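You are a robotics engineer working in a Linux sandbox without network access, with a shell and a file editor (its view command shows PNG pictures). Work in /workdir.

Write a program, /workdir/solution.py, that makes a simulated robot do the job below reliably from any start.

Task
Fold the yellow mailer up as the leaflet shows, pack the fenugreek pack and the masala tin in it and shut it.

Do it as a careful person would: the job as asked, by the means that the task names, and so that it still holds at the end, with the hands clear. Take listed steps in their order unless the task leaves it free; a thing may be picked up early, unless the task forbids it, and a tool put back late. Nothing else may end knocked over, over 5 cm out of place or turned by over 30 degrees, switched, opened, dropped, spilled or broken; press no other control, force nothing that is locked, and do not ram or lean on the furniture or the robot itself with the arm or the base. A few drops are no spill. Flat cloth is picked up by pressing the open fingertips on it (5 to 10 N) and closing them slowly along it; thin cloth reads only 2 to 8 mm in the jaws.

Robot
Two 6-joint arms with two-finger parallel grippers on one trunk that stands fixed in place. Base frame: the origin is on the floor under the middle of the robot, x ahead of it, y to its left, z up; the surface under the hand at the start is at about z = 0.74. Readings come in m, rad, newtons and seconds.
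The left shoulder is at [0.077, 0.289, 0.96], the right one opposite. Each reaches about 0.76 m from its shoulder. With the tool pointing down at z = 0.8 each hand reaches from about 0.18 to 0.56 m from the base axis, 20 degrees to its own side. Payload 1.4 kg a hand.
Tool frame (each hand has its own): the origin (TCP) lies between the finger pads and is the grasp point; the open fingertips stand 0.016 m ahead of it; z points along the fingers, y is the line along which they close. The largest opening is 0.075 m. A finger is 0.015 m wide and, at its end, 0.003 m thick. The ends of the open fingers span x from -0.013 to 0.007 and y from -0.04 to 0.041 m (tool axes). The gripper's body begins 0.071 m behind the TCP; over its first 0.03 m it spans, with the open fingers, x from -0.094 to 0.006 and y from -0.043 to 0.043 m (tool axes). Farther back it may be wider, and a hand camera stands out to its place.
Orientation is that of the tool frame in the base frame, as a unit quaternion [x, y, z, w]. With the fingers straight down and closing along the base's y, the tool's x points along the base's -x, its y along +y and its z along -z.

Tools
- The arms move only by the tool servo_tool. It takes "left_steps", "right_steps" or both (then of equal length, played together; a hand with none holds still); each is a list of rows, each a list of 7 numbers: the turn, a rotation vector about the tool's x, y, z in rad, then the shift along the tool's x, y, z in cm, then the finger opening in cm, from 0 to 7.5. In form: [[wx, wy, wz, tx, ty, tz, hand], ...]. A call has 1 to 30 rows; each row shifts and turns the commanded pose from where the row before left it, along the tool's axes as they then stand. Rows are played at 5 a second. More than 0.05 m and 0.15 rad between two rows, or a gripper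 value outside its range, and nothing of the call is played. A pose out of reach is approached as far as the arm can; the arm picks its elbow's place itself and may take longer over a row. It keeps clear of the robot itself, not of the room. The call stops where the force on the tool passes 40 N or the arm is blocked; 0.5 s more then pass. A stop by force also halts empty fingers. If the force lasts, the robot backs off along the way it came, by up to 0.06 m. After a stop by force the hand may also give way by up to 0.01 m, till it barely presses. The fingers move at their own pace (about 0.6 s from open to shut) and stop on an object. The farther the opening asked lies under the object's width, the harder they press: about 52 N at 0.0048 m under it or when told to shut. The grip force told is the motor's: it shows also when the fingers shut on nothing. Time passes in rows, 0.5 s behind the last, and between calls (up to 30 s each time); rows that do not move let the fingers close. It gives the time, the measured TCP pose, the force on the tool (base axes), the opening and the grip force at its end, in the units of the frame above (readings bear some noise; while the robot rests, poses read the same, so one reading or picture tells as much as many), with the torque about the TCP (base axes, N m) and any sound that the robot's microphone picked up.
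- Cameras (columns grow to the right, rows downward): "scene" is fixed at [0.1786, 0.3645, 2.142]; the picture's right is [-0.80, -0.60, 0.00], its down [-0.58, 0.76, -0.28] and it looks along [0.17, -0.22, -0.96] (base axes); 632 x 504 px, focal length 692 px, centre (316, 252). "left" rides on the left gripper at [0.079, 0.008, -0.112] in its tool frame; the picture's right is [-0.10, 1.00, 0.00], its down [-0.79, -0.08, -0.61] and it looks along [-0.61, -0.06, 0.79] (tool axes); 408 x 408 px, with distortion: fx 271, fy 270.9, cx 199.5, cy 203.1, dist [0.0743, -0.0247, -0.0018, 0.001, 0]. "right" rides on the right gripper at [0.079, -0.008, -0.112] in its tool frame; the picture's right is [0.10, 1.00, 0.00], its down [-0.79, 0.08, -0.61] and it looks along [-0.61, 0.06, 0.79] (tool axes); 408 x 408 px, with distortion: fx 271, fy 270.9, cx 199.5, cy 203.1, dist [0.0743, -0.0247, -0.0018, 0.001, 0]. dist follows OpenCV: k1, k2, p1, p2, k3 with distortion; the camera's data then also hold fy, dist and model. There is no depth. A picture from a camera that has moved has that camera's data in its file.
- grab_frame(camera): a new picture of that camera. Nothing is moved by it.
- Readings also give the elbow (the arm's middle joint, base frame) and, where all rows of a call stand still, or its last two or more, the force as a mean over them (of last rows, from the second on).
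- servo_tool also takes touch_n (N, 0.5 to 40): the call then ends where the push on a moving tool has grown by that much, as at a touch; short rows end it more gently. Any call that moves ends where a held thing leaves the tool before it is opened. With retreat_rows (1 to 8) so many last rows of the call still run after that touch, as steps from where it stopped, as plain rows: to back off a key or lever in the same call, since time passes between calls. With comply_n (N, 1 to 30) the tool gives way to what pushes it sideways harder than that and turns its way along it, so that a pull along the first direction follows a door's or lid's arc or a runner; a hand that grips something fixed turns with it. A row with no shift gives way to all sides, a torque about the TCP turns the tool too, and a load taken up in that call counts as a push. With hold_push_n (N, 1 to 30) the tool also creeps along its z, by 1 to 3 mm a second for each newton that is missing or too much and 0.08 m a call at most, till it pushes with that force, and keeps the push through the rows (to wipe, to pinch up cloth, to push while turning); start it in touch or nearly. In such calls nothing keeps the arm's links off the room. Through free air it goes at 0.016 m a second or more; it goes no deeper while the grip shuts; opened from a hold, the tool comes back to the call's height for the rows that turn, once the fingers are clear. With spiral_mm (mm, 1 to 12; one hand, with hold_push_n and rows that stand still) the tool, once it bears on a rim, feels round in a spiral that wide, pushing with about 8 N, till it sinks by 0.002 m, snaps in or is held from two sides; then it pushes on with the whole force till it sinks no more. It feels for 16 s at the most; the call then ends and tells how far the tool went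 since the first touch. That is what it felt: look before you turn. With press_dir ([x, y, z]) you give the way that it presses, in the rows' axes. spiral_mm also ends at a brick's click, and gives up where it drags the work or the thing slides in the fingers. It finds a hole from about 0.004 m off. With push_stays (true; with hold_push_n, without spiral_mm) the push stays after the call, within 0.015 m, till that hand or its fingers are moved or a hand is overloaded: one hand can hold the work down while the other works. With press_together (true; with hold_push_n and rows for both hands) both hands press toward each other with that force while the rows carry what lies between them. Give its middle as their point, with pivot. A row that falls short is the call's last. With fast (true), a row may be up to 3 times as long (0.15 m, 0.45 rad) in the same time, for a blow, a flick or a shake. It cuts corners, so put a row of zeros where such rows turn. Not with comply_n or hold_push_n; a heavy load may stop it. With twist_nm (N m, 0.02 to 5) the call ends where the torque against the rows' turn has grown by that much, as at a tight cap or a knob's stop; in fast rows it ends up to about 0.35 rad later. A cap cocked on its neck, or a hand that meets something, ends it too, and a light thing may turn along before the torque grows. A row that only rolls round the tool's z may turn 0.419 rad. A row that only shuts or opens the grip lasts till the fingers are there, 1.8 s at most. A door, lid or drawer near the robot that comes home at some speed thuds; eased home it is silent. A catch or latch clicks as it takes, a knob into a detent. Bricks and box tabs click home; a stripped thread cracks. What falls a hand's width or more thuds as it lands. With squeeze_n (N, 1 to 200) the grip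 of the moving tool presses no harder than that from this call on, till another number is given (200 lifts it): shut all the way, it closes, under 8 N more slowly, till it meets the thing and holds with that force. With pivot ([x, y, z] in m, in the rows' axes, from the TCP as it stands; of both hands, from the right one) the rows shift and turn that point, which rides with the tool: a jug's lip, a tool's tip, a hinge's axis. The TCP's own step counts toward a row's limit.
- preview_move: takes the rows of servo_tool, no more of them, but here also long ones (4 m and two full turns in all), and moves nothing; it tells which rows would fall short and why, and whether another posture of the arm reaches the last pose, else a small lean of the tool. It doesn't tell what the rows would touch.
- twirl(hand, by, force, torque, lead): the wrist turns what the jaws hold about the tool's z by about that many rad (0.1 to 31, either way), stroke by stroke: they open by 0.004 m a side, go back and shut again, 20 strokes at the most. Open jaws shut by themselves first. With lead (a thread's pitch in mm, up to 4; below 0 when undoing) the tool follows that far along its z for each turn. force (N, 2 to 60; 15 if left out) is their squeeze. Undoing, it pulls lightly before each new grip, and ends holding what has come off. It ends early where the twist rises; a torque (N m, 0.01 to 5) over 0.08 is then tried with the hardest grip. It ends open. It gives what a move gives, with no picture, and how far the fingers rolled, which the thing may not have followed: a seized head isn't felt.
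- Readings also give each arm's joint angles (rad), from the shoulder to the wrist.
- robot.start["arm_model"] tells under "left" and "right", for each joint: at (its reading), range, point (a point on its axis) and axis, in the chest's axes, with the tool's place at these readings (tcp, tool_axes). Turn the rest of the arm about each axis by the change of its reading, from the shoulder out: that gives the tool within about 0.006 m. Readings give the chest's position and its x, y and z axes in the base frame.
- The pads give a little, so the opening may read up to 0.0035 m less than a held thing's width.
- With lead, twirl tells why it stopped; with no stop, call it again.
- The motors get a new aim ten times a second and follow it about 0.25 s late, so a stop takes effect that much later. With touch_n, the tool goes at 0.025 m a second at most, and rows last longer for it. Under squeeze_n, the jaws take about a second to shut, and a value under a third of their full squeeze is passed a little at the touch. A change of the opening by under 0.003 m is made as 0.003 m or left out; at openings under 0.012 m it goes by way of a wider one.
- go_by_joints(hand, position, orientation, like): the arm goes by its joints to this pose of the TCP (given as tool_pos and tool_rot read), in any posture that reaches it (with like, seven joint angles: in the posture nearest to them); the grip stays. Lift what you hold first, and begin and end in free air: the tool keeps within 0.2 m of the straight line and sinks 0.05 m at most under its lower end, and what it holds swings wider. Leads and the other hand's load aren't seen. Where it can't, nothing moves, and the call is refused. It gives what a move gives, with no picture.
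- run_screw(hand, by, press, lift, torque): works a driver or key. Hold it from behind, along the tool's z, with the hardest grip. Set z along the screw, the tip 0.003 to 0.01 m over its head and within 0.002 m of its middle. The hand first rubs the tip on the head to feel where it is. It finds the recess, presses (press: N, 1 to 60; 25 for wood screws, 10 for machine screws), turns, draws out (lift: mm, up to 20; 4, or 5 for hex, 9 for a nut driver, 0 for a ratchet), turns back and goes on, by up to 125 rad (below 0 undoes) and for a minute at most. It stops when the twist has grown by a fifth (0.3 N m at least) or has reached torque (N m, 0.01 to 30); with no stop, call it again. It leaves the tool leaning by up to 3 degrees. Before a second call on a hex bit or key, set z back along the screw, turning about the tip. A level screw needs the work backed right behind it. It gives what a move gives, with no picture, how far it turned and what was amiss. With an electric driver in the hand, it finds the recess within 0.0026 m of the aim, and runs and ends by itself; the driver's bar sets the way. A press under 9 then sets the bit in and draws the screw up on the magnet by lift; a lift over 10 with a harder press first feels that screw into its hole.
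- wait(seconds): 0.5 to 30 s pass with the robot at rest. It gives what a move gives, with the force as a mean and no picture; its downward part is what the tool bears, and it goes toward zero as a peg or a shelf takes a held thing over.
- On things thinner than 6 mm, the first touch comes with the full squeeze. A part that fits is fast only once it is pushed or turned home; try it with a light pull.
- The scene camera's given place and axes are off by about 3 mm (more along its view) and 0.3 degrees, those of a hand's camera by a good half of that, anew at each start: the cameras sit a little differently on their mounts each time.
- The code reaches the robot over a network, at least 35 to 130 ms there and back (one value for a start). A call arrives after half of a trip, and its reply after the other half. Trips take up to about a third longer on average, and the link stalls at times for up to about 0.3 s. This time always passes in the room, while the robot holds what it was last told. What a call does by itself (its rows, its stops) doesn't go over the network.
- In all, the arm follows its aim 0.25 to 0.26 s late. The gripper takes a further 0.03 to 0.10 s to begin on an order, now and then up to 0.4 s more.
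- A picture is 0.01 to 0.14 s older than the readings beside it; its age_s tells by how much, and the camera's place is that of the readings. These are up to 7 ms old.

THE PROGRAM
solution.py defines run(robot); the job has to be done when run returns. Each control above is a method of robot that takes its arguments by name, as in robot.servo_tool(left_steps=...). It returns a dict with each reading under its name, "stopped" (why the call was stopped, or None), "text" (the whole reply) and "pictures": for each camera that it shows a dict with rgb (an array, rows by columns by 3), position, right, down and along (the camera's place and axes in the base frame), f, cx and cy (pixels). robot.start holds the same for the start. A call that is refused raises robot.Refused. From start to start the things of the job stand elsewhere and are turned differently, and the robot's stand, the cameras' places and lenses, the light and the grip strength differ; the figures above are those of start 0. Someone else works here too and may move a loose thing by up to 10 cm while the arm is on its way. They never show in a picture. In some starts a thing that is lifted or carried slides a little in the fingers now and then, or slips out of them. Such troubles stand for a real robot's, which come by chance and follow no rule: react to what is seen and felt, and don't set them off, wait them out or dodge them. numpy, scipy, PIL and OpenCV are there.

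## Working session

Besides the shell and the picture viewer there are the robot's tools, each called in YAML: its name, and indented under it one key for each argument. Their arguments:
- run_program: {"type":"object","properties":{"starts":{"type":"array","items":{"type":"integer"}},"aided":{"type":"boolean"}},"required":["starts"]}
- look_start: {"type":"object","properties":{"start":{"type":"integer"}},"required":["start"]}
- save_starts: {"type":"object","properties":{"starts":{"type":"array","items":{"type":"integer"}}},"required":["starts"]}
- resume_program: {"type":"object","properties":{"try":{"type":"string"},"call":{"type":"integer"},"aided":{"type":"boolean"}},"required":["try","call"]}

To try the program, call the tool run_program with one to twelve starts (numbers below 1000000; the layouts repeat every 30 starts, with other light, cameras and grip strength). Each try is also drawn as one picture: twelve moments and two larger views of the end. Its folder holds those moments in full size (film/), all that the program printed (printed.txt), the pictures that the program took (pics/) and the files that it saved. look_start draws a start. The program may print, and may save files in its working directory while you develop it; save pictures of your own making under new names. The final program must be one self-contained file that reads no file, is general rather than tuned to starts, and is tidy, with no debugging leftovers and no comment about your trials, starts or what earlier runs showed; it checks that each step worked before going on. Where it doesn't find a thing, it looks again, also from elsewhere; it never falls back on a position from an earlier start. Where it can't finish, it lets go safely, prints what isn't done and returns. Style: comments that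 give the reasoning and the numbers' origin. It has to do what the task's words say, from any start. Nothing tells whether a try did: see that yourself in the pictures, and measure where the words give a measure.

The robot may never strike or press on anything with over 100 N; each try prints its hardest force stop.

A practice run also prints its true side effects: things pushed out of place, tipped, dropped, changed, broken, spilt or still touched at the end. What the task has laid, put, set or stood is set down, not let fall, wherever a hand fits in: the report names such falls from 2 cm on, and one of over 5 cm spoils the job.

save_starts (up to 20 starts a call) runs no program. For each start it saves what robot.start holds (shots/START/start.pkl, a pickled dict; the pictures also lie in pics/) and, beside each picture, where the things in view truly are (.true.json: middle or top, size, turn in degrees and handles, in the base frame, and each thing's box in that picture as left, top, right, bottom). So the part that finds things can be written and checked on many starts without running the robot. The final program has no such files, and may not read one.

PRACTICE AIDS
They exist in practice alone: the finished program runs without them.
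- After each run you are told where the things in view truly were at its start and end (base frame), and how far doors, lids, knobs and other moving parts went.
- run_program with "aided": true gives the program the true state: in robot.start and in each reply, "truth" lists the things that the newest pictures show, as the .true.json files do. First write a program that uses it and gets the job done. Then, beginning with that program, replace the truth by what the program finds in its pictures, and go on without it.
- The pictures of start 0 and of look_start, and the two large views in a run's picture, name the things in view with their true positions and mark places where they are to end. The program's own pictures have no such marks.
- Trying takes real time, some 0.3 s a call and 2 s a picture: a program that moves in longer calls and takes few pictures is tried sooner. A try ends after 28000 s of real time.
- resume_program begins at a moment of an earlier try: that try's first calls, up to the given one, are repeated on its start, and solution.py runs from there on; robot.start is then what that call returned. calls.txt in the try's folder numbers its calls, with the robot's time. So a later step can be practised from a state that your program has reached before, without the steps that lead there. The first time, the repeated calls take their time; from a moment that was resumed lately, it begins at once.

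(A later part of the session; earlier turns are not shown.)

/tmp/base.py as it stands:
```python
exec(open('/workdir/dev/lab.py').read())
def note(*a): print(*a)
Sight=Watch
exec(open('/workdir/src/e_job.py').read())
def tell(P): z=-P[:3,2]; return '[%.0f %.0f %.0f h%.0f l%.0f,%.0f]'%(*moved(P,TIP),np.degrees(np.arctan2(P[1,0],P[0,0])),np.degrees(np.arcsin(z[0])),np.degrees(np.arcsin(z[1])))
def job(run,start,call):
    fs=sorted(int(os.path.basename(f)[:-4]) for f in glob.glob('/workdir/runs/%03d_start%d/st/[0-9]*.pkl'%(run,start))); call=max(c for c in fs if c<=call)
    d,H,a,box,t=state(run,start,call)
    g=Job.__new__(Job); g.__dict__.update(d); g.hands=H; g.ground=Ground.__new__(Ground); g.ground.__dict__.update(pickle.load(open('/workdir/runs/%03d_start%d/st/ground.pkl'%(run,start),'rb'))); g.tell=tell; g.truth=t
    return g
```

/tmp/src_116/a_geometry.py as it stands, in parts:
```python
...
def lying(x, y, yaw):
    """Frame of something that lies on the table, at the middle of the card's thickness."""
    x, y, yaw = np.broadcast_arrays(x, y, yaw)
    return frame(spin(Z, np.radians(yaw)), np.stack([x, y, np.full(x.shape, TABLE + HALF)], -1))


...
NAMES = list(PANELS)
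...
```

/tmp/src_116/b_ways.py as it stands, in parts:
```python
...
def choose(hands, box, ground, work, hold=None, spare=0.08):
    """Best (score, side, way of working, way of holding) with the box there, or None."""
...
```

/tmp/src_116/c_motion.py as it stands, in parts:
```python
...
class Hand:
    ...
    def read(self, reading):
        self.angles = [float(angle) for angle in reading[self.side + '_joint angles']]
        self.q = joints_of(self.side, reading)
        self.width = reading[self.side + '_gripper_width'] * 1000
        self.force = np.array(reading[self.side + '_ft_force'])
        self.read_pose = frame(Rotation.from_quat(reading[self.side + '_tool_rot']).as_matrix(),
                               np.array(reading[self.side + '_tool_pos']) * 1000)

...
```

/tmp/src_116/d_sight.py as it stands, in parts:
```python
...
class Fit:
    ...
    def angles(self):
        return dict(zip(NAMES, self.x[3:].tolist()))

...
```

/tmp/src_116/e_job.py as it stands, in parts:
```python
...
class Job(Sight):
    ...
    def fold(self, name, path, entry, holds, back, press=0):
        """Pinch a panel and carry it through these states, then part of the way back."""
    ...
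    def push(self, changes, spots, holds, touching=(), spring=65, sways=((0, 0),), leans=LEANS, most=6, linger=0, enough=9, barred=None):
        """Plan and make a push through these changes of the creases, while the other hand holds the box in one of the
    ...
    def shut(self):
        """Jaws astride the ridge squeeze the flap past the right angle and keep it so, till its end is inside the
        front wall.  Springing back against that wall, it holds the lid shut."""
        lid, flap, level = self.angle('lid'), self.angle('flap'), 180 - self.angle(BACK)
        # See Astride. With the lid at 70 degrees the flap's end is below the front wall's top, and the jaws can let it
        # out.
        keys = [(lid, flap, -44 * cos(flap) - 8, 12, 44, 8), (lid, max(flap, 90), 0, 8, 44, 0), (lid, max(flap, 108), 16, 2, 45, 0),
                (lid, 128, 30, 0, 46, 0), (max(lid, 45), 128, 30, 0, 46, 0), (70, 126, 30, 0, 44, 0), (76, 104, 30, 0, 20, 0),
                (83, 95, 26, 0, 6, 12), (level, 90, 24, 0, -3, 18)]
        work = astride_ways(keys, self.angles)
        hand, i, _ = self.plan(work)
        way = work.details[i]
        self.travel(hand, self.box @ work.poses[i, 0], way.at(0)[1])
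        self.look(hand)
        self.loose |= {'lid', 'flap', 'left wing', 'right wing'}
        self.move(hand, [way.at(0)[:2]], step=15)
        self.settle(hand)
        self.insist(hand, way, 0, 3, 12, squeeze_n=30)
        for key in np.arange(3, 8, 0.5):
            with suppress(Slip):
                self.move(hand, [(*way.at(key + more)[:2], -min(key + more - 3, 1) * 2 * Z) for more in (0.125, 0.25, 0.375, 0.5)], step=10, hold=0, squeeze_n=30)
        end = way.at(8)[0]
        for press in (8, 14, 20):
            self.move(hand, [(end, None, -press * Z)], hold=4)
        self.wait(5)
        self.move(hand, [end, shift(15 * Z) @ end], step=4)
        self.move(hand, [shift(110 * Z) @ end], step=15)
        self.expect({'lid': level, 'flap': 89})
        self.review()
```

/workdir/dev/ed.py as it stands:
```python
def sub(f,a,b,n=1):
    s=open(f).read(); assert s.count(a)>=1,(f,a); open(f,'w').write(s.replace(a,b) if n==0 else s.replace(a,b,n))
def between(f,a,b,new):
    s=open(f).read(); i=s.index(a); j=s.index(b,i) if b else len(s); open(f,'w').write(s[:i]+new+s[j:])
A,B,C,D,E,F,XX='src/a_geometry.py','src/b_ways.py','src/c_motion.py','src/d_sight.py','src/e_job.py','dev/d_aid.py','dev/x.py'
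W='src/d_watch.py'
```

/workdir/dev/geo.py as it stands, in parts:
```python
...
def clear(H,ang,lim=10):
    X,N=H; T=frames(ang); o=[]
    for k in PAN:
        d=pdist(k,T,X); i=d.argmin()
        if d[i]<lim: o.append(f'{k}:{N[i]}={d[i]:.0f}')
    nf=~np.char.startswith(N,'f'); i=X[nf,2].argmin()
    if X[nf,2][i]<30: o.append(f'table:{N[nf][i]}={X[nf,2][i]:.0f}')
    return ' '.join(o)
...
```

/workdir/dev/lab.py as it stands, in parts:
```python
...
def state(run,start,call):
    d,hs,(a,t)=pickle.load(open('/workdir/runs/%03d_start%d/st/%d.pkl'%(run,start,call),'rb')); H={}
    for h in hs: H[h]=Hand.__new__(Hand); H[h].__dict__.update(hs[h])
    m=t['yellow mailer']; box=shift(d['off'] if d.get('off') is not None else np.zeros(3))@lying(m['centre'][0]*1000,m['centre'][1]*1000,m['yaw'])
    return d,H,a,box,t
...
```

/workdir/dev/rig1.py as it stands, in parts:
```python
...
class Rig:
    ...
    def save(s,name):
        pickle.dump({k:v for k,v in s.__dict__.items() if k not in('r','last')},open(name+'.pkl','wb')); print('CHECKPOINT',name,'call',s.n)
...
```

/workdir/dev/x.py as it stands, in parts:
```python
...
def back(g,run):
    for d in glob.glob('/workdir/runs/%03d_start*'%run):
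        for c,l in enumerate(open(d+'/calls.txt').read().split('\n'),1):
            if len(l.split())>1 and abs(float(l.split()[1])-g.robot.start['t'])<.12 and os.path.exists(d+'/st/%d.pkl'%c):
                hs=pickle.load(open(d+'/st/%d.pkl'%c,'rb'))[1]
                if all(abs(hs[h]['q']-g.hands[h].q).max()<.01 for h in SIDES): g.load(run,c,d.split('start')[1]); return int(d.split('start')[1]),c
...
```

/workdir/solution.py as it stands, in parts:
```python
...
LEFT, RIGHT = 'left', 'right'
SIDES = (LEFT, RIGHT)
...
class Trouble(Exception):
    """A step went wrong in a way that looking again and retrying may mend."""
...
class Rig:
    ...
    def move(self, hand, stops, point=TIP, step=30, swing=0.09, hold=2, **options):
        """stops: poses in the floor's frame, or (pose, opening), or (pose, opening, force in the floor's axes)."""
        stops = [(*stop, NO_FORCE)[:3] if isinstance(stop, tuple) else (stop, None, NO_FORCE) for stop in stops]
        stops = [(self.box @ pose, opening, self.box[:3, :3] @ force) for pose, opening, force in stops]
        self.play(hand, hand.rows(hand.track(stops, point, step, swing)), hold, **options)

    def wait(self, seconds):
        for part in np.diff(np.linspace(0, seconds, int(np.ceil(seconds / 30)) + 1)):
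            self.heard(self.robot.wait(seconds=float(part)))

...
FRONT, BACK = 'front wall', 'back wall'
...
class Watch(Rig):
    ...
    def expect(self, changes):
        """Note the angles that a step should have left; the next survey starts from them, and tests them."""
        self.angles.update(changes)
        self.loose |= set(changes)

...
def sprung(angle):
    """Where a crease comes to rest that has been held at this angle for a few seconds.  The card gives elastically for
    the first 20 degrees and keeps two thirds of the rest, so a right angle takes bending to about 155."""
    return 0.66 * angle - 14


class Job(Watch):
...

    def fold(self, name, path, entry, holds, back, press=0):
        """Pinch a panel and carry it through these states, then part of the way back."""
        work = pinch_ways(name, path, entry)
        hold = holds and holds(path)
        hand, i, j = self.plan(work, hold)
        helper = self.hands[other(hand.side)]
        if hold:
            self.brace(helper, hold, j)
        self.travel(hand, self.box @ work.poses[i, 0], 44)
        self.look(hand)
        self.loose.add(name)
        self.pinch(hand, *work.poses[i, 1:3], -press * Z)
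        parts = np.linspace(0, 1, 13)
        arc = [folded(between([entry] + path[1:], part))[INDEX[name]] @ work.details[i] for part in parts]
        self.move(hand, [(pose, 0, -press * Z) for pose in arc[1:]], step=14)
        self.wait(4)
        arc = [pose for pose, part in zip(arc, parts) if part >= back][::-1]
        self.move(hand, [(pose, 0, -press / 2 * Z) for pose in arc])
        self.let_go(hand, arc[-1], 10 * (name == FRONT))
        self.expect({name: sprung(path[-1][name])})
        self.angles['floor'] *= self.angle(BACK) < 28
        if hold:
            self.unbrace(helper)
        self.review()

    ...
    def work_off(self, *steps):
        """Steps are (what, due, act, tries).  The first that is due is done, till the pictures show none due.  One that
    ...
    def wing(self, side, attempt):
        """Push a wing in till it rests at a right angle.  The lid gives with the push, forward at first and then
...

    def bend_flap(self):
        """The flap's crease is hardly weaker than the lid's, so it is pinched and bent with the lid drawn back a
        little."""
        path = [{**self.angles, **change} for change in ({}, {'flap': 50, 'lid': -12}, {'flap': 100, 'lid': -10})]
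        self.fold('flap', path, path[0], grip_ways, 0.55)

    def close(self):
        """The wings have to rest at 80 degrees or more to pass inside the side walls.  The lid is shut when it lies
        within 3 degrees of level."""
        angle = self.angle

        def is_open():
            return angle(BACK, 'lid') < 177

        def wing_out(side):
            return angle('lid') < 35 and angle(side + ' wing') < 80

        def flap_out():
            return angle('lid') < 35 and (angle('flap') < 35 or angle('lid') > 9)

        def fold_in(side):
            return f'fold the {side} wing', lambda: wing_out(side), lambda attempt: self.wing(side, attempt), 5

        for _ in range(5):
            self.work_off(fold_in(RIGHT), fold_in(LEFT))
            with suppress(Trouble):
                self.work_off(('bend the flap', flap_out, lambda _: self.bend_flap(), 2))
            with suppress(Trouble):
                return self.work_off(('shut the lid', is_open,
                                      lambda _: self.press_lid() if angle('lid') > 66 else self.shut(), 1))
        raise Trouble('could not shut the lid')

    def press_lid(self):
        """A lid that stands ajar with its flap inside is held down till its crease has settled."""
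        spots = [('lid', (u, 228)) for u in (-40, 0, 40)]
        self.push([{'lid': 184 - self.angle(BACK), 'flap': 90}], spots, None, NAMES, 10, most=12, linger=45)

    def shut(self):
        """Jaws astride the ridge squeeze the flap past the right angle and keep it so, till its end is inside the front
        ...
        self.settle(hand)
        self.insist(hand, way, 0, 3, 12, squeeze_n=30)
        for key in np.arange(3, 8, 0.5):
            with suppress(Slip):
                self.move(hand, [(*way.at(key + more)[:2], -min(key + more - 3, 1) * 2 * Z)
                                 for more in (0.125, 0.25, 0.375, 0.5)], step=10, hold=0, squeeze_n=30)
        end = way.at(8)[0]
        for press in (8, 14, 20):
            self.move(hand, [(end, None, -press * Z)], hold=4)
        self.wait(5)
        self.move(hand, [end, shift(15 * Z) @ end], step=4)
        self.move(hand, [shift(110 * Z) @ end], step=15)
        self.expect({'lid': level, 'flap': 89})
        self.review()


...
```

```bash
cd /workdir; cat > /tmp/w7.py <<'EOF'
exec(open('/tmp/base.py').read())
import sys
g=job(113,122,9999); g.used=[]; g.holds={}
class Done(Exception): pass
def fake(work,hold=None,drags=2,enough=9):
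    n=len(work.poses); best=choose(g.hands,g.box,g.ground,work,hold); raise Done('ways %d holds %d best %s %s'%(n,len(hold.poses) if hold else 0,best and round(best[0],2), best and (best[1],tell(work.poses[best[2],1]),tell(work.poses[best[2],-1]))))
g.plan=fake
for place in eval(sys.argv[1]):
  for lid,lw,rw in ((16,36,93),(11,93,50),(24,60,60)):
    g.box=lying(*place); g.angles={n:90. for n in NAMES}; g.angles.update({'floor':0,'lid':lid,'flap':1,'right wing':rw,'left wing':lw}); t=time.time()
    to=lid-(lid+14)/0.66
    try: g.push([{'lid':to}],[('lid',(u,228)) for u in (-40,0,40)],grip_ways,('flap',),25)
    except (Done,Trouble) as e: print('push',place,lid,repr(e),round(time.time()-t,1),flush=True)
    path=[{**g.angles,**c} for c in ({},{'lid':(lid+to)/2},{'lid':to})]
    try: g.fold('flap',path,path[0],grip_ways,0.55)
    except (Done,Trouble) as e: print('fold',place,lid,repr(e),round(time.time()-t,1),flush=True)
EOF
for p in "(353,201,-97)" "(400,190,-113)" "(330,120,-90)" "(420,250,-120)"; do OMP_NUM_THREADS=1 timeout 60 python3 /tmp/w7.py "[$p]" & done; wait
```

```text
push (420, 250, -120) 16 Done("ways 307 holds 64 best 0.22 ('right', '[40 11 156 h72 l40,-25]', '[40 107 156 h72 l40,-25]')") 2.5
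push (400, 190, -113) 16 Done('ways 307 holds 64 best None None') 2.5
push (353, 201, -97) 16 Done("ways 307 holds 64 best 0.42 ('right', '[40 11 156 h43 l23,-40]', '[40 109 155 h43 l23,-40]')") 2.5
push (330, 120, -90) 16 Done("ways 307 holds 64 best 0.85 ('right', '[40 11 156 h43 l23,-40]', '[40 109 155 h43 l23,-40]')") 2.6
fold (400, 190, -113) 16 Done("ways 152 holds 64 best 1.9 ('right', '[65 19 208 h27 l60,-8]', '[65 135 195 h-40 l60,14]')") 2.9
fold (420, 250, -120) 16 Done("ways 152 holds 64 best 1.9 ('right', '[65 19 208 h27 l60,-8]', '[65 135 195 h-40 l60,14]')") 3.2
fold (353, 201, -97) 16 Done("ways 152 holds 64 best 1.9 ('right', '[63 18 214 h47 l75,-4]', '[63 138 200 h-61 l75,7]')") 3.1
fold (330, 120, -90) 16 Done("ways 152 holds 64 best 1.55 ('right', '[65 20 206 h90 l90,0]', '[65 134 193 h-90 l90,-0]')") 3.2
push (400, 190, -113) 11 Done("ways 379 holds 92 best 0.6 ('left', '[-40 21 161 h-156 l-0,-40]', '[-40 105 157 h-156 l-0,-40]')") 2.5
push (420, 250, -120) 11 Done("ways 379 holds 92 best 1.25 ('left', '[-40 20 160 h24 l-0,-40]', '[-40 105 157 h24 l-0,-40]')") 2.4
push (353, 201, -97) 11 Done("ways 379 holds 92 best 0.72 ('left', '[-40 21 161 h-24 l-0,-40]', '[-40 105 157 h-24 l-0,-40]')") 2.6
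push (330, 120, -90) 11 Done("ways 379 holds 92 best 1.11 ('right', '[40 20 160 h43 l23,-40]', '[40 105 157 h43 l23,-40]')") 2.7
fold (400, 190, -113) 11 Done("ways 153 holds 92 best 1.63 ('right', '[65 35 197 h90 l90,0]', '[65 123 185 h-90 l90,-0]')") 3.2
fold (420, 250, -120) 11 Done("ways 153 holds 92 best 1.65 ('right', '[65 35 197 h90 l90,0]', '[65 123 185 h-90 l90,-0]')") 3.1
fold (353, 201, -97) 11 Done("ways 153 holds 92 best 1.63 ('right', '[65 33 209 h90 l90,0]', '[65 128 196 h-90 l90,-0]')") 3.2
fold (330, 120, -90) 11 Done("ways 153 holds 92 best 1.4 ('right', '[65 32 212 h20 l60,-6]', '[65 129 198 h-37 l60,13]')") 3.5
push (400, 190, -113) 24 Done('ways 124 holds 60 best None None') 1.8
push (420, 250, -120) 24 Done('ways 124 holds 60 best None None') 2.0
fold (400, 190, -113) 24 Done('ways 154 holds 60 best None None') 2.2
push (353, 201, -97) 24 Done('ways 124 holds 60 best None None') 2.0
fold (420, 250, -120) 24 Done('ways 154 holds 60 best None None') 2.4
push (330, 120, -90) 24 Done('ways 124 holds 60 best None None') 1.9
fold (353, 201, -97) 24 Done("ways 154 holds 60 best -0.34 ('right', '[63 -3 206 h58 l75,-6]', '[63 147 194 h-64 l75,8]')") 2.5
fold (330, 120, -90) 24 Done('ways 154 holds 60 best None None') 2.2
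```

```bash
cd /workdir; sed -n 240,270p src/a_geometry.py; ls runs/117_start199/pics | grep png | tail -42 | tr '\n' ' '; grep -n "" runs/117_start199/calls.txt | tail -30 | cut -c1-200
```

```text
# ---------------------------------------------------------------- the blank
def mirrored(half):
    return half + [(-u, v) for u, v in half[::-1]]


def blank():
    """name: (parent, point on the crease, direction away from the crease, outline).  The sizes are those of the flat
    mailer as the cameras show it from above: a floor of 206 x 123 mm with walls 63 mm high.  A side wall has three
    parts, of which the inner one ends in the two locking tabs."""
    panels = {'floor': (None, (0, 61.5), (0, -1), mirrored([(103.2, -61.5), (103.2, 61.5)])),
              'front wall': ('floor', (0, -61.5), (0, -1), mirrored([(100, -61.5), (100, -124.5)])),
              'back wall': ('floor', (0, 61.5), (0, 1), mirrored([(100, 61.5), (100, 125)])),
              'lid': ('back wall', (0, 125), (0, 1), mirrored([(92, 125), (92, 243)])),
              'flap': ('lid', (0, 243), (0, 1), mirrored([(87, 243), (87, 280), (81, 294), (67, 300)]))}
    ear = [(100, 66), (153, 66), (157, 70), (157, 106), (133, 119), (100, 122)]
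    for side, s in ((LEFT, -1), (RIGHT, 1)):
        for name, parent, outline in (
                ('front ear', 'front wall', [(u, -v) for u, v in ear]),
                ('back ear', 'back wall', ear),
                ('outer wall', 'floor', [(103.2, -61.5), (166.3, -61.5), (166.3, 61.5), (103.2, 61.5)]),
                ('wall top', side + ' outer wall', [(166.3, -58.5), (173, -58.5), (173, 58.5), (166.3, 58.5)]),
                ('inner wall', side + ' wall top', [(173, -58.5), (235, -56), (235, 56), (173, 58.5)]),
                ('wing', 'lid', [(92, 125), (110, 135), (130, 156), (146, 180), (146, 217), (92, 236)])):
            panels[side + ' ' + name] = (parent, (s * outline[0][0], 0), (s, 0), [(s * u, v) for u, v in outline])
    return panels


def anticlockwise(outline):
    p = np.array(outline, float)
    q = np.roll(p, -1, 0)
    return p if (p[:, 0] * q[:, 1] - p[:, 1] * q[:, 0]).sum() > 0 else p[::-1]
693_right.png 695_scene.png 696_right.png 701_scene.png 702_left.png 722_scene.png 723_left.png 724_right.png 727_scene.png 728_left.png 735_scene.png 736_left.png 737_right.png 739_scene.png 740_right.png 745_scene.png 746_left.png 763_scene.png 764_left.png 765_right.png 768_scene.png 769_left.png 778_scene.png 779_left.png 780_right.png 782_scene.png 783_left.png 789_scene.png 790_right.png 801_scene.png 802_left.png 803_right.png 806_scene.png 807_left.png 816_scene.png 817_left.png 818_right.png 820_scene.png 821_left.png 848_scene.png 849_left.png 850_right.png 784:784 1617.4 s grab_frame
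785:785 1618.9 s servo_tool
786:786 1620.0 s servo_tool
787:787 1621.0 s servo_tool
788:788 1622.5 s servo_tool
789:789 1624.0 s servo_tool
790:790 1625.4 s servo_tool
791:791 1627.4 s servo_tool
792:792 1629.4 s servo_tool
793:793 1630.8 s servo_tool
794:794 1633.1 s servo_tool
795:795 1635.4 s servo_tool
796:796 1636.8 s servo_tool
797:797 1638.4 s servo_tool
798:798 1639.8 s servo_tool
799:799 1641.3 s servo_tool
800:800 1643.3 s servo_tool
801:801 1644.8 s servo_tool
802:802 1646.2 s servo_tool
803:803 1647.7 s servo_tool
804:804 1649.3 s servo_tool
805:805 1651.0 s servo_tool
806:806 1652.6 s servo_tool
807:807 1658.3 s wait
808:808 1660.8 s servo_tool
809:809 1663.2 s servo_tool
810:810 1666.3 s servo_tool
811:811 1666.5 s grab_frame
812:812 1666.7 s grab_frame
813:813 1666.9 s grab_frame
```

```bash
cd /workdir; python3 - <<'EOF'
from PIL import Image
import glob
d='runs/117_start199/pics/'
names=['702_left','723_left','724_right','735_scene','736_left','737_right','740_right','764_left','765_right','802_left','803_right','817_left']
W=Image.new('RGB',(4*500,3*500))
for i,n in enumerate(names):
    im=Image.open(d+n+'.png').convert('RGB')
    im=im.resize((500,500)) if 'scene' not in n else im.crop((170,120,430,380)).resize((500,500))
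    W.paste(im,(i%4*500,i//4*500))
W.save('v/b.png')
EOF
```

```text
(no output)
```

View /workdir/v/b.png

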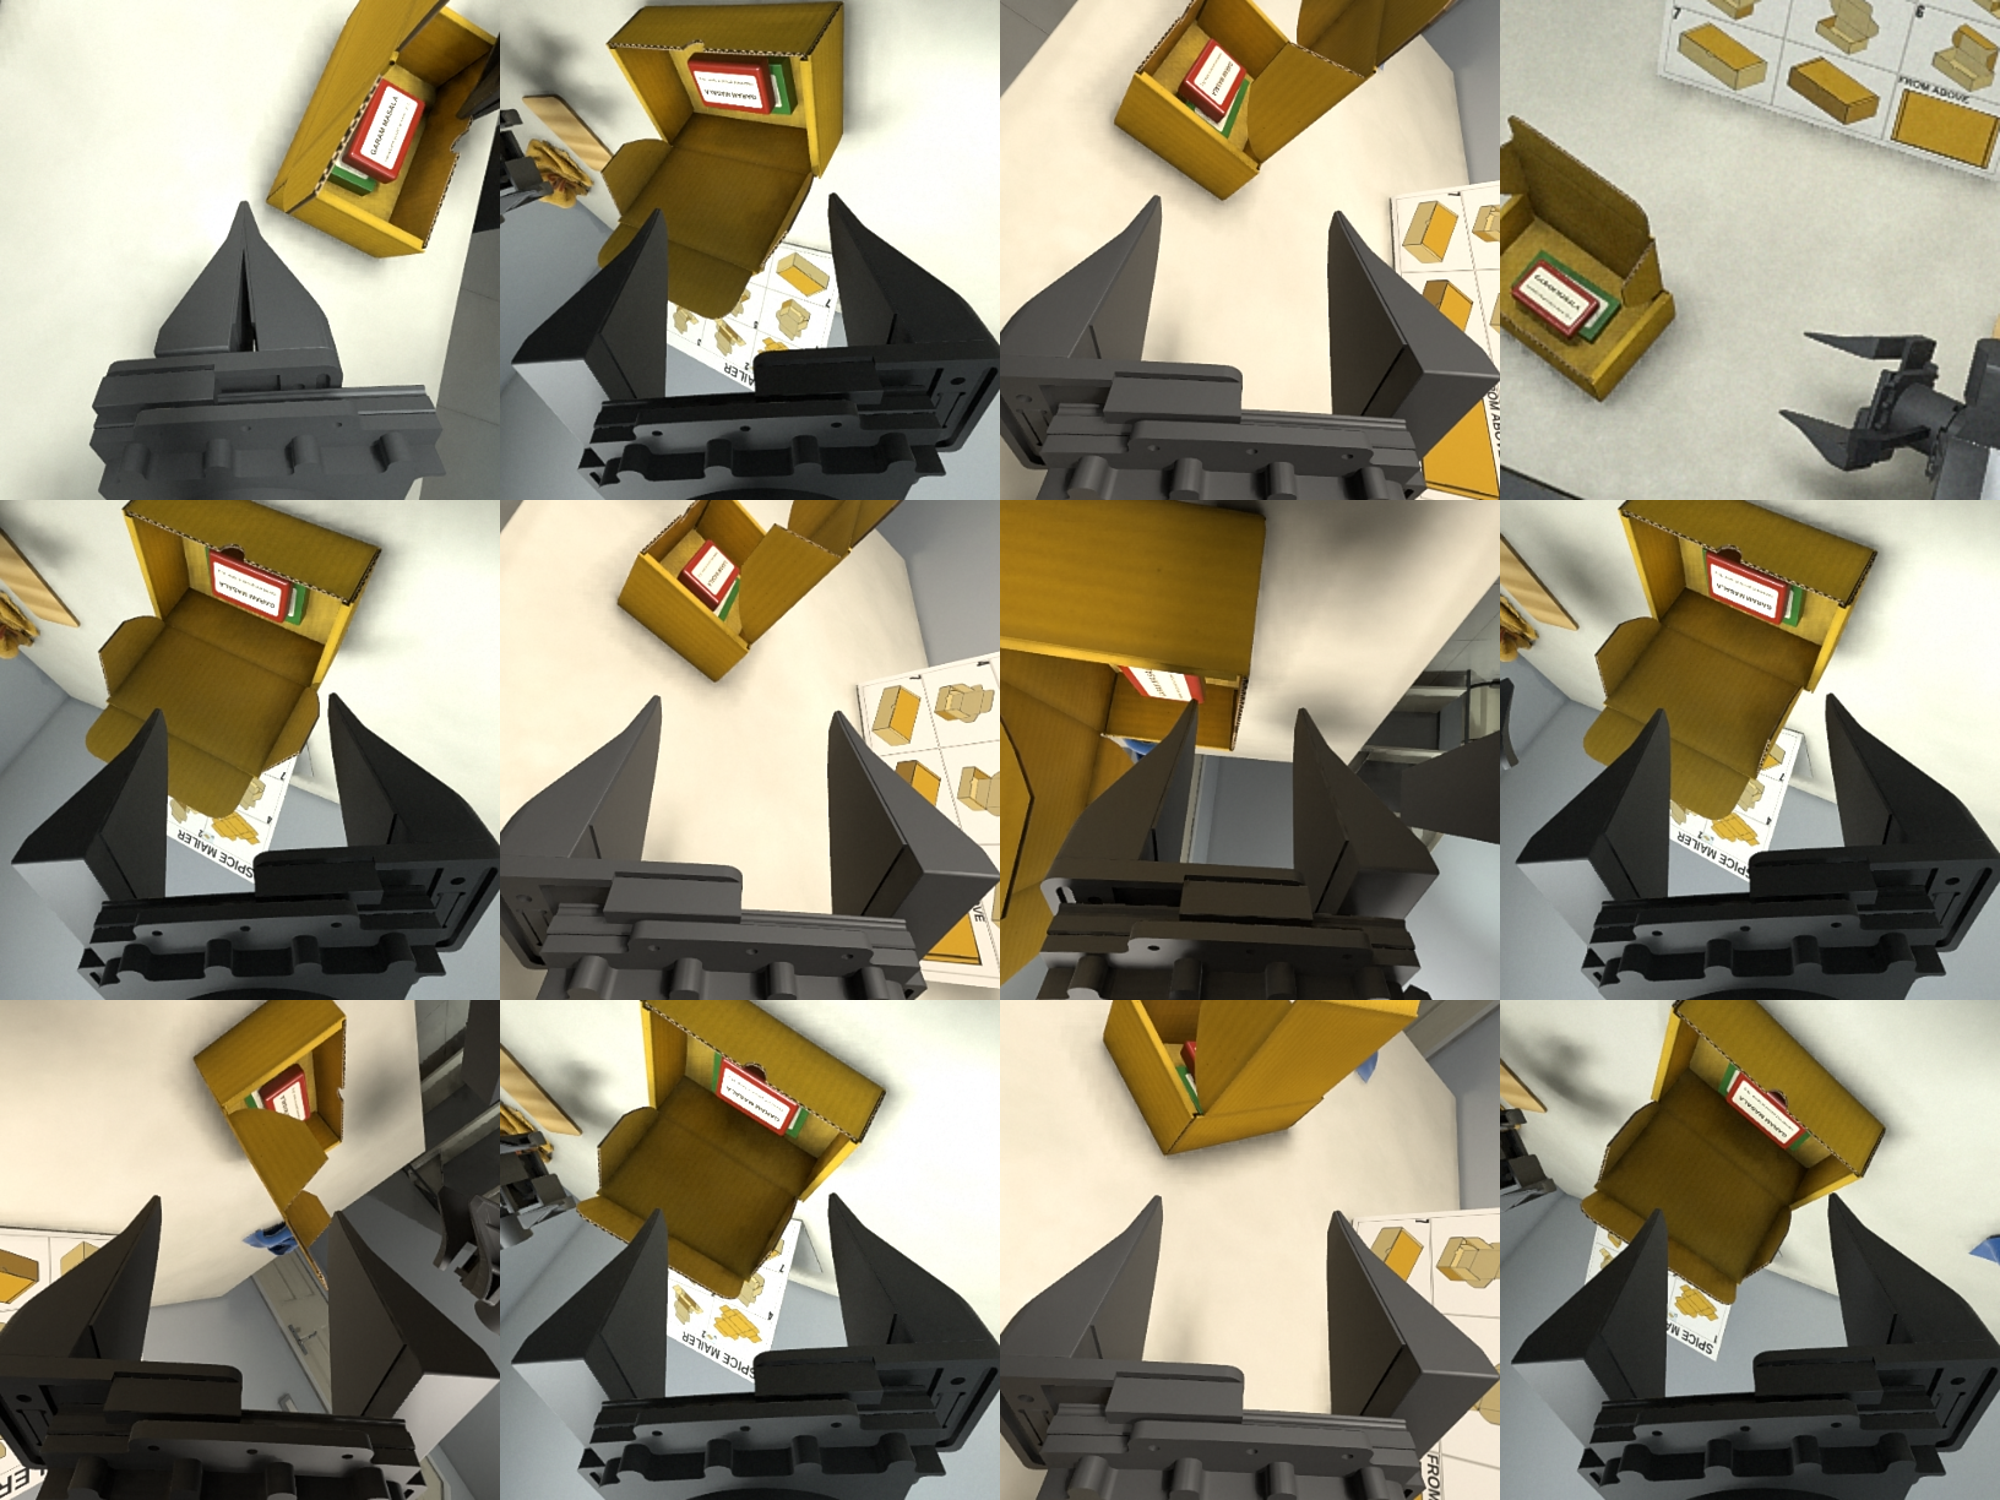

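```bash
cd /workdir; cat > /tmp/q1.py <<'EOF'
import glob,pickle,os
exec(open('/workdir/dev/lab.py').read())
for d in sorted(glob.glob('/workdir/runs/1[01][0-9]_start*/st'))[-40:]:
    run,start=os.path.basename(os.path.dirname(d)).split('_start')
    fs=sorted(int(os.path.basename(f)[:-4]) for f in glob.glob(d+'/[0-9]*.pkl'))
    out=[]
    for c in fs[-7:]:
        try:
            dd,H,a,box,t=state(int(run),int(start),c); A=dd['angles']
            if len(dd.get('packed',()))==2: out.append('%.0f/%.0f,%.0f'%(A['lid'],A['right wing'],A['left wing']) if A['lid']<60 else 'sum %.1f'%(A['lid']+A['back wall']))
        except Exception as e: out.append('?')
    print(run,start,out)
EOF
timeout 60 python3 /tmp/q1.py; for r in $(ls -d runs/11[0-3]_*|tail -14); do tail -4 $r/printed.txt | cut -c1-220 | grep -i "lid" | tail -2; done
```

```text
103 57 ['-2/90,87', '-2/90,87', '-2/90,87', '-2/90,87', '-2/90,87', 'sum 179.3', 'sum 184.1']
103 58 ['-3/94,97', '-3/94,97', '-3/94,97', '-3/94,97', '-3/94,97', 'sum 177.9', 'sum 179.7']
103 59 []
103 60 ['-2/91,89', '-2/91,89', '-2/91,89', '-2/91,89', '-2/91,89', 'sum 180.8', 'sum 180.3']
103 61 ['-6/95,93', '-6/95,93', '-6/95,93', '-6/95,93', '-6/95,93', 'sum 182.1', 'sum 181.2']
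103 62 []
103 73 []
103 74 ['6/1,99', '6/1,99', '6/1,99', '6/1,99', '6/1,99', '6/1,99', '5/1,95']
103 78 ['-2/90,95', '-2/90,95', '-2/90,95', '-2/90,95', 'sum 179.4', 'sum 179.4', 'sum 185.4']
105 55 []
106 57 []
107 61 []
108 62 []
109 103 []
109 104 ['-4/84,92', '-4/84,92', '-4/84,92', '-4/84,92', '-4/84,92', 'sum 179.8', 'sum 180.6']
109 108 ['sum 170.8', 'sum 170.8', 'sum 171.0', 'sum 171.0', 'sum 171.0', 'sum 171.1', 'sum 171.1']
109 84 ['-3/86,93', '-3/86,93', '-3/86,93', '-3/86,93', 'sum 180.5', 'sum 180.5', 'sum 180.2']
109 85 []
109 86 []
109 87 ['-4/89,86', '-4/89,86', '-4/89,86', '-4/89,86', 'sum 177.8', 'sum 177.8', 'sum 183.2']
109 88 ['-3/84,87', '-3/84,87', '-3/84,87', '-3/84,87', 'sum 178.6', 'sum 178.6', 'sum 181.5']
109 89 []
109 90 ['-2/91,92', '-2/91,92', '-2/91,92', '-2/91,92', 'sum 180.5', 'sum 180.5', 'sum 182.7']
109 91 ['4/90,91', '4/90,91', '4/90,91', '4/90,91', '4/90,91', 'sum 180.0', 'sum 181.6']
109 92 ['7/90,87', '7/90,87', '7/90,87', '7/90,87', '7/90,87', 'sum 180.0', 'sum 180.4']
110 85 []
111 108 ['sum 170.5', 'sum 170.5', 'sum 170.5', 'sum 170.5', 'sum 170.5', 'sum 170.5', 'sum 183.3']
112 108 ['-5/87,87', '-5/87,87', '-5/87,87', '-5/87,87', '-5/87,87', 'sum 180.0', 'sum 180.0']
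113 115 ['5/89,91', '5/89,91', '5/89,91', '5/89,91', '5/89,91', 'sum 180.0', 'sum 181.2']
113 116 ['2/88,96', '2/88,96', '2/88,96', '2/88,96', '2/88,96', 'sum 180.3', 'sum 181.2']
113 117 ['-1/92,91', '-1/92,91', '-1/92,91', '-1/92,91', '-1/92,91', 'sum 180.0', 'sum 178.5']
113 119 ['-2/88,83', '-2/88,83', '-2/88,83', '-2/88,83', 'sum 182.0', 'sum 182.0', 'sum 181.0']
113 122 []
113 129 ['1/92,94', '1/92,94', '1/92,94', '1/92,94', '1/92,94', 'sum 180.7', 'sum 179.3']
113 131 ['-0/93,92', '-0/93,92', '-0/93,92', '-0/93,92', 'sum 179.3', 'sum 179.3', 'sum 181.7']
113 133 ['-2/92,26', '-2/92,26', '-2/92,26', '-2/92,26', '-2/92,26', 'sum 178.5', 'sum 181.7']
113 134 ['-2/86,90', '-2/86,90', '-2/86,90', '-2/86,90', '-2/86,90', 'sum 179.6', 'sum 180.6']
113 137 ['-1/85,88', '-1/85,88', '-1/85,88', '-1/85,88', '-1/85,88', 'sum 178.7', 'sum 180.9']
113 138 ['-2/90,88', '-2/90,88', '-2/90,88', '-2/90,88', 'sum 181.0', 'sum 181.0', 'sum 180.1']
113 139 ['11/90,37', '11/90,37', '11/90,37', '11/90,37', '11/90,37', '11/90,37', '11/90,37']
```

```bash
cd /workdir; cat > /tmp/e118.py <<'EOF'
exec(open('dev/ed.py').read())
sub(E,'''    def fold(self, name, path, entry, holds, back, press=0):
        """Pinch a panel and carry it through these states, then part of the way back."""''','''    def fold(self, name, path, entry, holds, back, press=0, rests=None):
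        """Pinch a panel and carry it through these states, then part of the way back.  rests: the angles that this
        should leave, where it is not the panel's own crease that is bent."""''')
sub(E,"self.expect({name: sprung(path[-1][name])})","self.expect(rests or {name: sprung(path[-1][name])})")
sub(E,'''    def bend_flap(self):''','''    def draw_lid_back(self, attempt):
        """A lid that leans forward leaves the hand no room at its wings.  It is taken by the flap and bent back so far
        (see sprung) that it will rest upright; in later tries less far, and at last without the other hand, for which
        the lid may have left no room either."""
        lid, flap = self.angle('lid'), self.angle('flap')
        swing = min((lid + 14) / 0.66, (50, 38)[attempt % 2])
        path = [{**self.angles, 'lid': lid - swing * part} for part in (0, 0.5, 1)]
        self.fold('flap', path, path[0], grip_ways if attempt < 2 else None, sprung(swing) / swing,
                  rests={'lid': lid - sprung(swing), 'flap': flap})

    def bend_flap(self):''')
between(E,'''    def close(self):''','''    def press_lid(self):''','''    def close(self):
        """The wings have to rest at 80 degrees or more to pass inside the side walls.  The pictures give the lid's
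        slope to about 1.5 degrees: it is shut when it shows within 3 degrees of level, but pressed again from 1 on."""
        angle = self.angle

        def is_open(gap=3):
            return angle(BACK, 'lid') < 180 - gap

        def wing_out(side):
            return angle('lid') < 35 and angle(side + ' wing') < 80

        def lid_in_the_way():
            return angle('lid') > 9 and any(map(wing_out, SIDES))

        def flap_out():
            return angle('lid') < 35 and (angle('flap') < 35 or angle('lid') > 9)

        def fold_in(side):
            return f'fold the {side} wing', lambda: wing_out(side), lambda attempt: self.wing(side, attempt), 5

        for _ in range(5):
            self.work_off(('draw the lid back', lid_in_the_way, self.draw_lid_back, 4), fold_in(RIGHT), fold_in(LEFT))
            with suppress(Trouble):
                self.work_off(('bend the flap', flap_out, lambda _: self.bend_flap(), 2))
            with suppress(Trouble):
                self.work_off(('shut the lid', lambda: angle('lid') <= 66, lambda _: self.shut(), 1))
                self.work_off(('press the lid home', lambda: is_open(1), lambda _: self.press_lid(), 2))
            if not is_open():
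                return
        raise Trouble('could not shut the lid')

''')
sub(E,'''            self.move(hand, [(end, None, -press * Z)], hold=4)
        self.wait(5)
''','''            self.move(hand, [(end, None, -press * Z)], hold=4)
        # Only the flap's friction holds the lid down, so its crease is given time to lose its spring.
        self.wait(35)
''')
EOF
python3 /tmp/e118.py && python3 build.py && python3 -m pyflakes solution.py 2>/dev/null; grep -n "def wait" -A8 src/*.py; grep -n "def draw_lid_back" -A14 solution.py
cat > /tmp/w8.py <<'EOF'
exec(open('/tmp/base.py').read())
import sys
g=job(113,122,9999); g.used=[]; g.holds={}
log=[]
def fake(work,hold=None,drags=2,enough=9):
    best=choose(g.hands,g.box,g.ground,work,hold)
    if best is None: raise Trouble('no way')
    log.append(round(best[0],2)); return g.hands[best[1]],best[2],best[3]
g.plan=fake
for n in 'brace travel look pinch wait let_go unbrace review'.split(): setattr(g,n,lambda *a,**k:None)
g.move=lambda h,ps,**k: log.append(len(ps))
for place in eval(sys.argv[1]):
  for lid,lw,rw,att in ((16,36,93,0),(10,93,50,0),(24,60,60,1),(24,60,60,2),(30,90,60,3)):
    g.box=lying(*place); g.angles={n:90. for n in NAMES}; g.angles.update({'floor':0,'lid':lid,'flap':1,'right wing':rw,'left wing':lw}); log.clear(); g.loose=set()
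    try: g.draw_lid_back(att); print(place,lid,att,log,g.angles['lid'],g.angles['flap'],g.loose,flush=True)
    except Trouble as e: print(place,lid,att,repr(e),flush=True)
EOF
for p in "(353,201,-97)" "(400,190,-113)" "(330,120,-90)"; do OMP_NUM_THREADS=1 timeout 60 python3 /tmp/w8.py "[$p]" & done; wait
```

```text
2533 lines 140527 bytes; long: []
src/c_motion.py:177:    def wait(self, seconds):
src/c_motion.py-178-        for part in np.diff(np.linspace(0, seconds, int(np.ceil(seconds / 30)) + 1)):
src/c_motion.py-179-            self.heard(self.robot.wait(seconds=float(part)))
src/c_motion.py-180-
src/c_motion.py-181-    def at(self, hand):
src/c_motion.py-182-        """A hand's true pose in the floor's frame."""
src/c_motion.py-183-        return inverse(self.box) @ hand.pose()
src/c_motion.py-184-
src/c_motion.py-185-    def settle(self, hand, within=1.5, point=TIP):
2430:    def draw_lid_back(self, attempt):
2431-        """A lid that leans forward leaves the hand no room at its wings.  It is taken by the flap and bent back so far
2432-        (see sprung) that it will rest upright; in later tries less far, and at last without the other hand, for which
2433-        the lid may have left no room either."""
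2434-        lid, flap = self.angle('lid'), self.angle('flap')
2435-        swing = min((lid + 14) / 0.66, (50, 38)[attempt % 2])
2436-        path = [{**self.angles, 'lid': lid - swing * part} for part in (0, 0.5, 1)]
2437-        self.fold('flap', path, path[0], grip_ways if attempt < 2 else None, sprung(swing) / swing,
2438-                  rests={'lid': lid - sprung(swing), 'flap': flap})
2439-
2440-    def bend_flap(self):
2441-        """The flap's crease is hardly weaker than the lid's, so it is pinched and bent with the lid drawn back a
2442-        little."""
2443-        path = [{**self.angles, **change} for change in ({}, {'flap': 50, 'lid': -12}, {'flap': 100, 'lid': -10})]
2444-        self.fold('flap', path, path[0], grip_ways, 0.55)
(353, 201, -97) 16 0 [np.float64(1.9), 12, 8] 0.0 1.0 {'lid', 'flap'}
(330, 120, -90) 16 0 [np.float64(1.55), 12, 8] 0.0 1.0 {'lid', 'flap'}
(400, 190, -113) 16 0 [np.float64(1.9), 12, 8] 0.0 1.0 {'flap', 'lid'}
(353, 201, -97) 10 0 [np.float64(1.75), 12, 9] 0.0 1.0 {'lid', 'flap'}
(330, 120, -90) 10 0 [np.float64(1.53), 12, 9] 0.0 1.0 {'lid', 'flap'}
(400, 190, -113) 10 0 [np.float64(1.77), 12, 9] 0.0 1.0 {'flap', 'lid'}
(353, 201, -97) 24 1 [np.float64(-0.34), 12, 9] 12.919999999999998 1.0 {'lid', 'flap'}
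(330, 120, -90) 24 1 Trouble('no way')
(400, 190, -113) 24 1 Trouble('no way')
(353, 201, -97) 24 2 [np.float64(2.0), 12, 8] 5.0 1.0 {'lid', 'flap'}
(353, 201, -97) 30 3 [np.float64(2.0), 12, 9] 18.919999999999998 1.0 {'lid', 'flap'}
(330, 120, -90) 24 2 [np.float64(2.0), 12, 8] 5.0 1.0 {'lid', 'flap'}
(400, 190, -113) 24 2 [np.float64(2.0), 12, 8] 5.0 1.0 {'flap', 'lid'}
(400, 190, -113) 30 3 [np.float64(2.0), 12, 9] 18.919999999999998 1.0 {'flap', 'lid'}
(330, 120, -90) 30 3 [np.float64(2.0), 12, 9] 18.919999999999998 1.0 {'lid', 'flap'}
```

```bash
cd /workdir; python3 -c "
import ast;s=open('solution.py').read();ast.parse(s);import solution;print('ok','note(' in s, 'open(' in s.replace('is_open(',''))"; cp solution.py /tmp/clean_118.py; rm -rf /tmp/src_118; cp -r src /tmp/src_118; diff /tmp/clean_116.py solution.py
```

```text
ok False False
2017,2018c2017,2019
<     def fold(self, name, path, entry, holds, back, press=0):
<         """Pinch a panel and carry it through these states, then part of the way back."""
---
>     def fold(self, name, path, entry, holds, back, press=0, rests=None):
>         """Pinch a panel and carry it through these states, then part of the way back.  rests: the angles that this
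>         should leave, where it is not the panel's own crease that is bent."""
2036c2037
<         self.expect({name: sprung(path[-1][name])})
---
>         self.expect(rests or {name: sprung(path[-1][name])})
2428a2430,2439
>     def draw_lid_back(self, attempt):
>         """A lid that leans forward leaves the hand no room at its wings.  It is taken by the flap and bent back so far
>         (see sprung) that it will rest upright; in later tries less far, and at last without the other hand, for which
>         the lid may have left no room either."""
>         lid, flap = self.angle('lid'), self.angle('flap')
>         swing = min((lid + 14) / 0.66, (50, 38)[attempt % 2])
>         path = [{**self.angles, 'lid': lid - swing * part} for part in (0, 0.5, 1)]
>         self.fold('flap', path, path[0], grip_ways if attempt < 2 else None, sprung(swing) / swing,
>                   rests={'lid': lid - sprung(swing), 'flap': flap})
> 
2436,2437c2447,2448
<         """The wings have to rest at 80 degrees or more to pass inside the side walls.  The lid is shut when it lies
<         within 3 degrees of level."""
---
>         """The wings have to rest at 80 degrees or more to pass inside the side walls.  The pictures give the lid's
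>         slope to about 1.5 degrees: it is shut when it shows within 3 degrees of level, but pressed again from 1 on."""
2440,2441c2451,2452
<         def is_open():
<             return angle(BACK, 'lid') < 177
---
>         def is_open(gap=3):
>             return angle(BACK, 'lid') < 180 - gap
2445a2457,2459
>         def lid_in_the_way():
>             return angle('lid') > 9 and any(map(wing_out, SIDES))
> 
2453c2467
<             self.work_off(fold_in(RIGHT), fold_in(LEFT))
---
>             self.work_off(('draw the lid back', lid_in_the_way, self.draw_lid_back, 4), fold_in(RIGHT), fold_in(LEFT))
2457,2458c2471,2474
<                 return self.work_off(('shut the lid', is_open,
<                                       lambda _: self.press_lid() if angle('lid') > 66 else self.shut(), 1))
---
>                 self.work_off(('shut the lid', lambda: angle('lid') <= 66, lambda _: self.shut(), 1))
>                 self.work_off(('press the lid home', lambda: is_open(1), lambda _: self.press_lid(), 2))
>             if not is_open():
>                 return
2491c2507,2508
<         self.wait(5)
---
>         # Only the flap's friction holds the lid down, so its crease is given time to lose its spring.
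>         self.wait(35)
```

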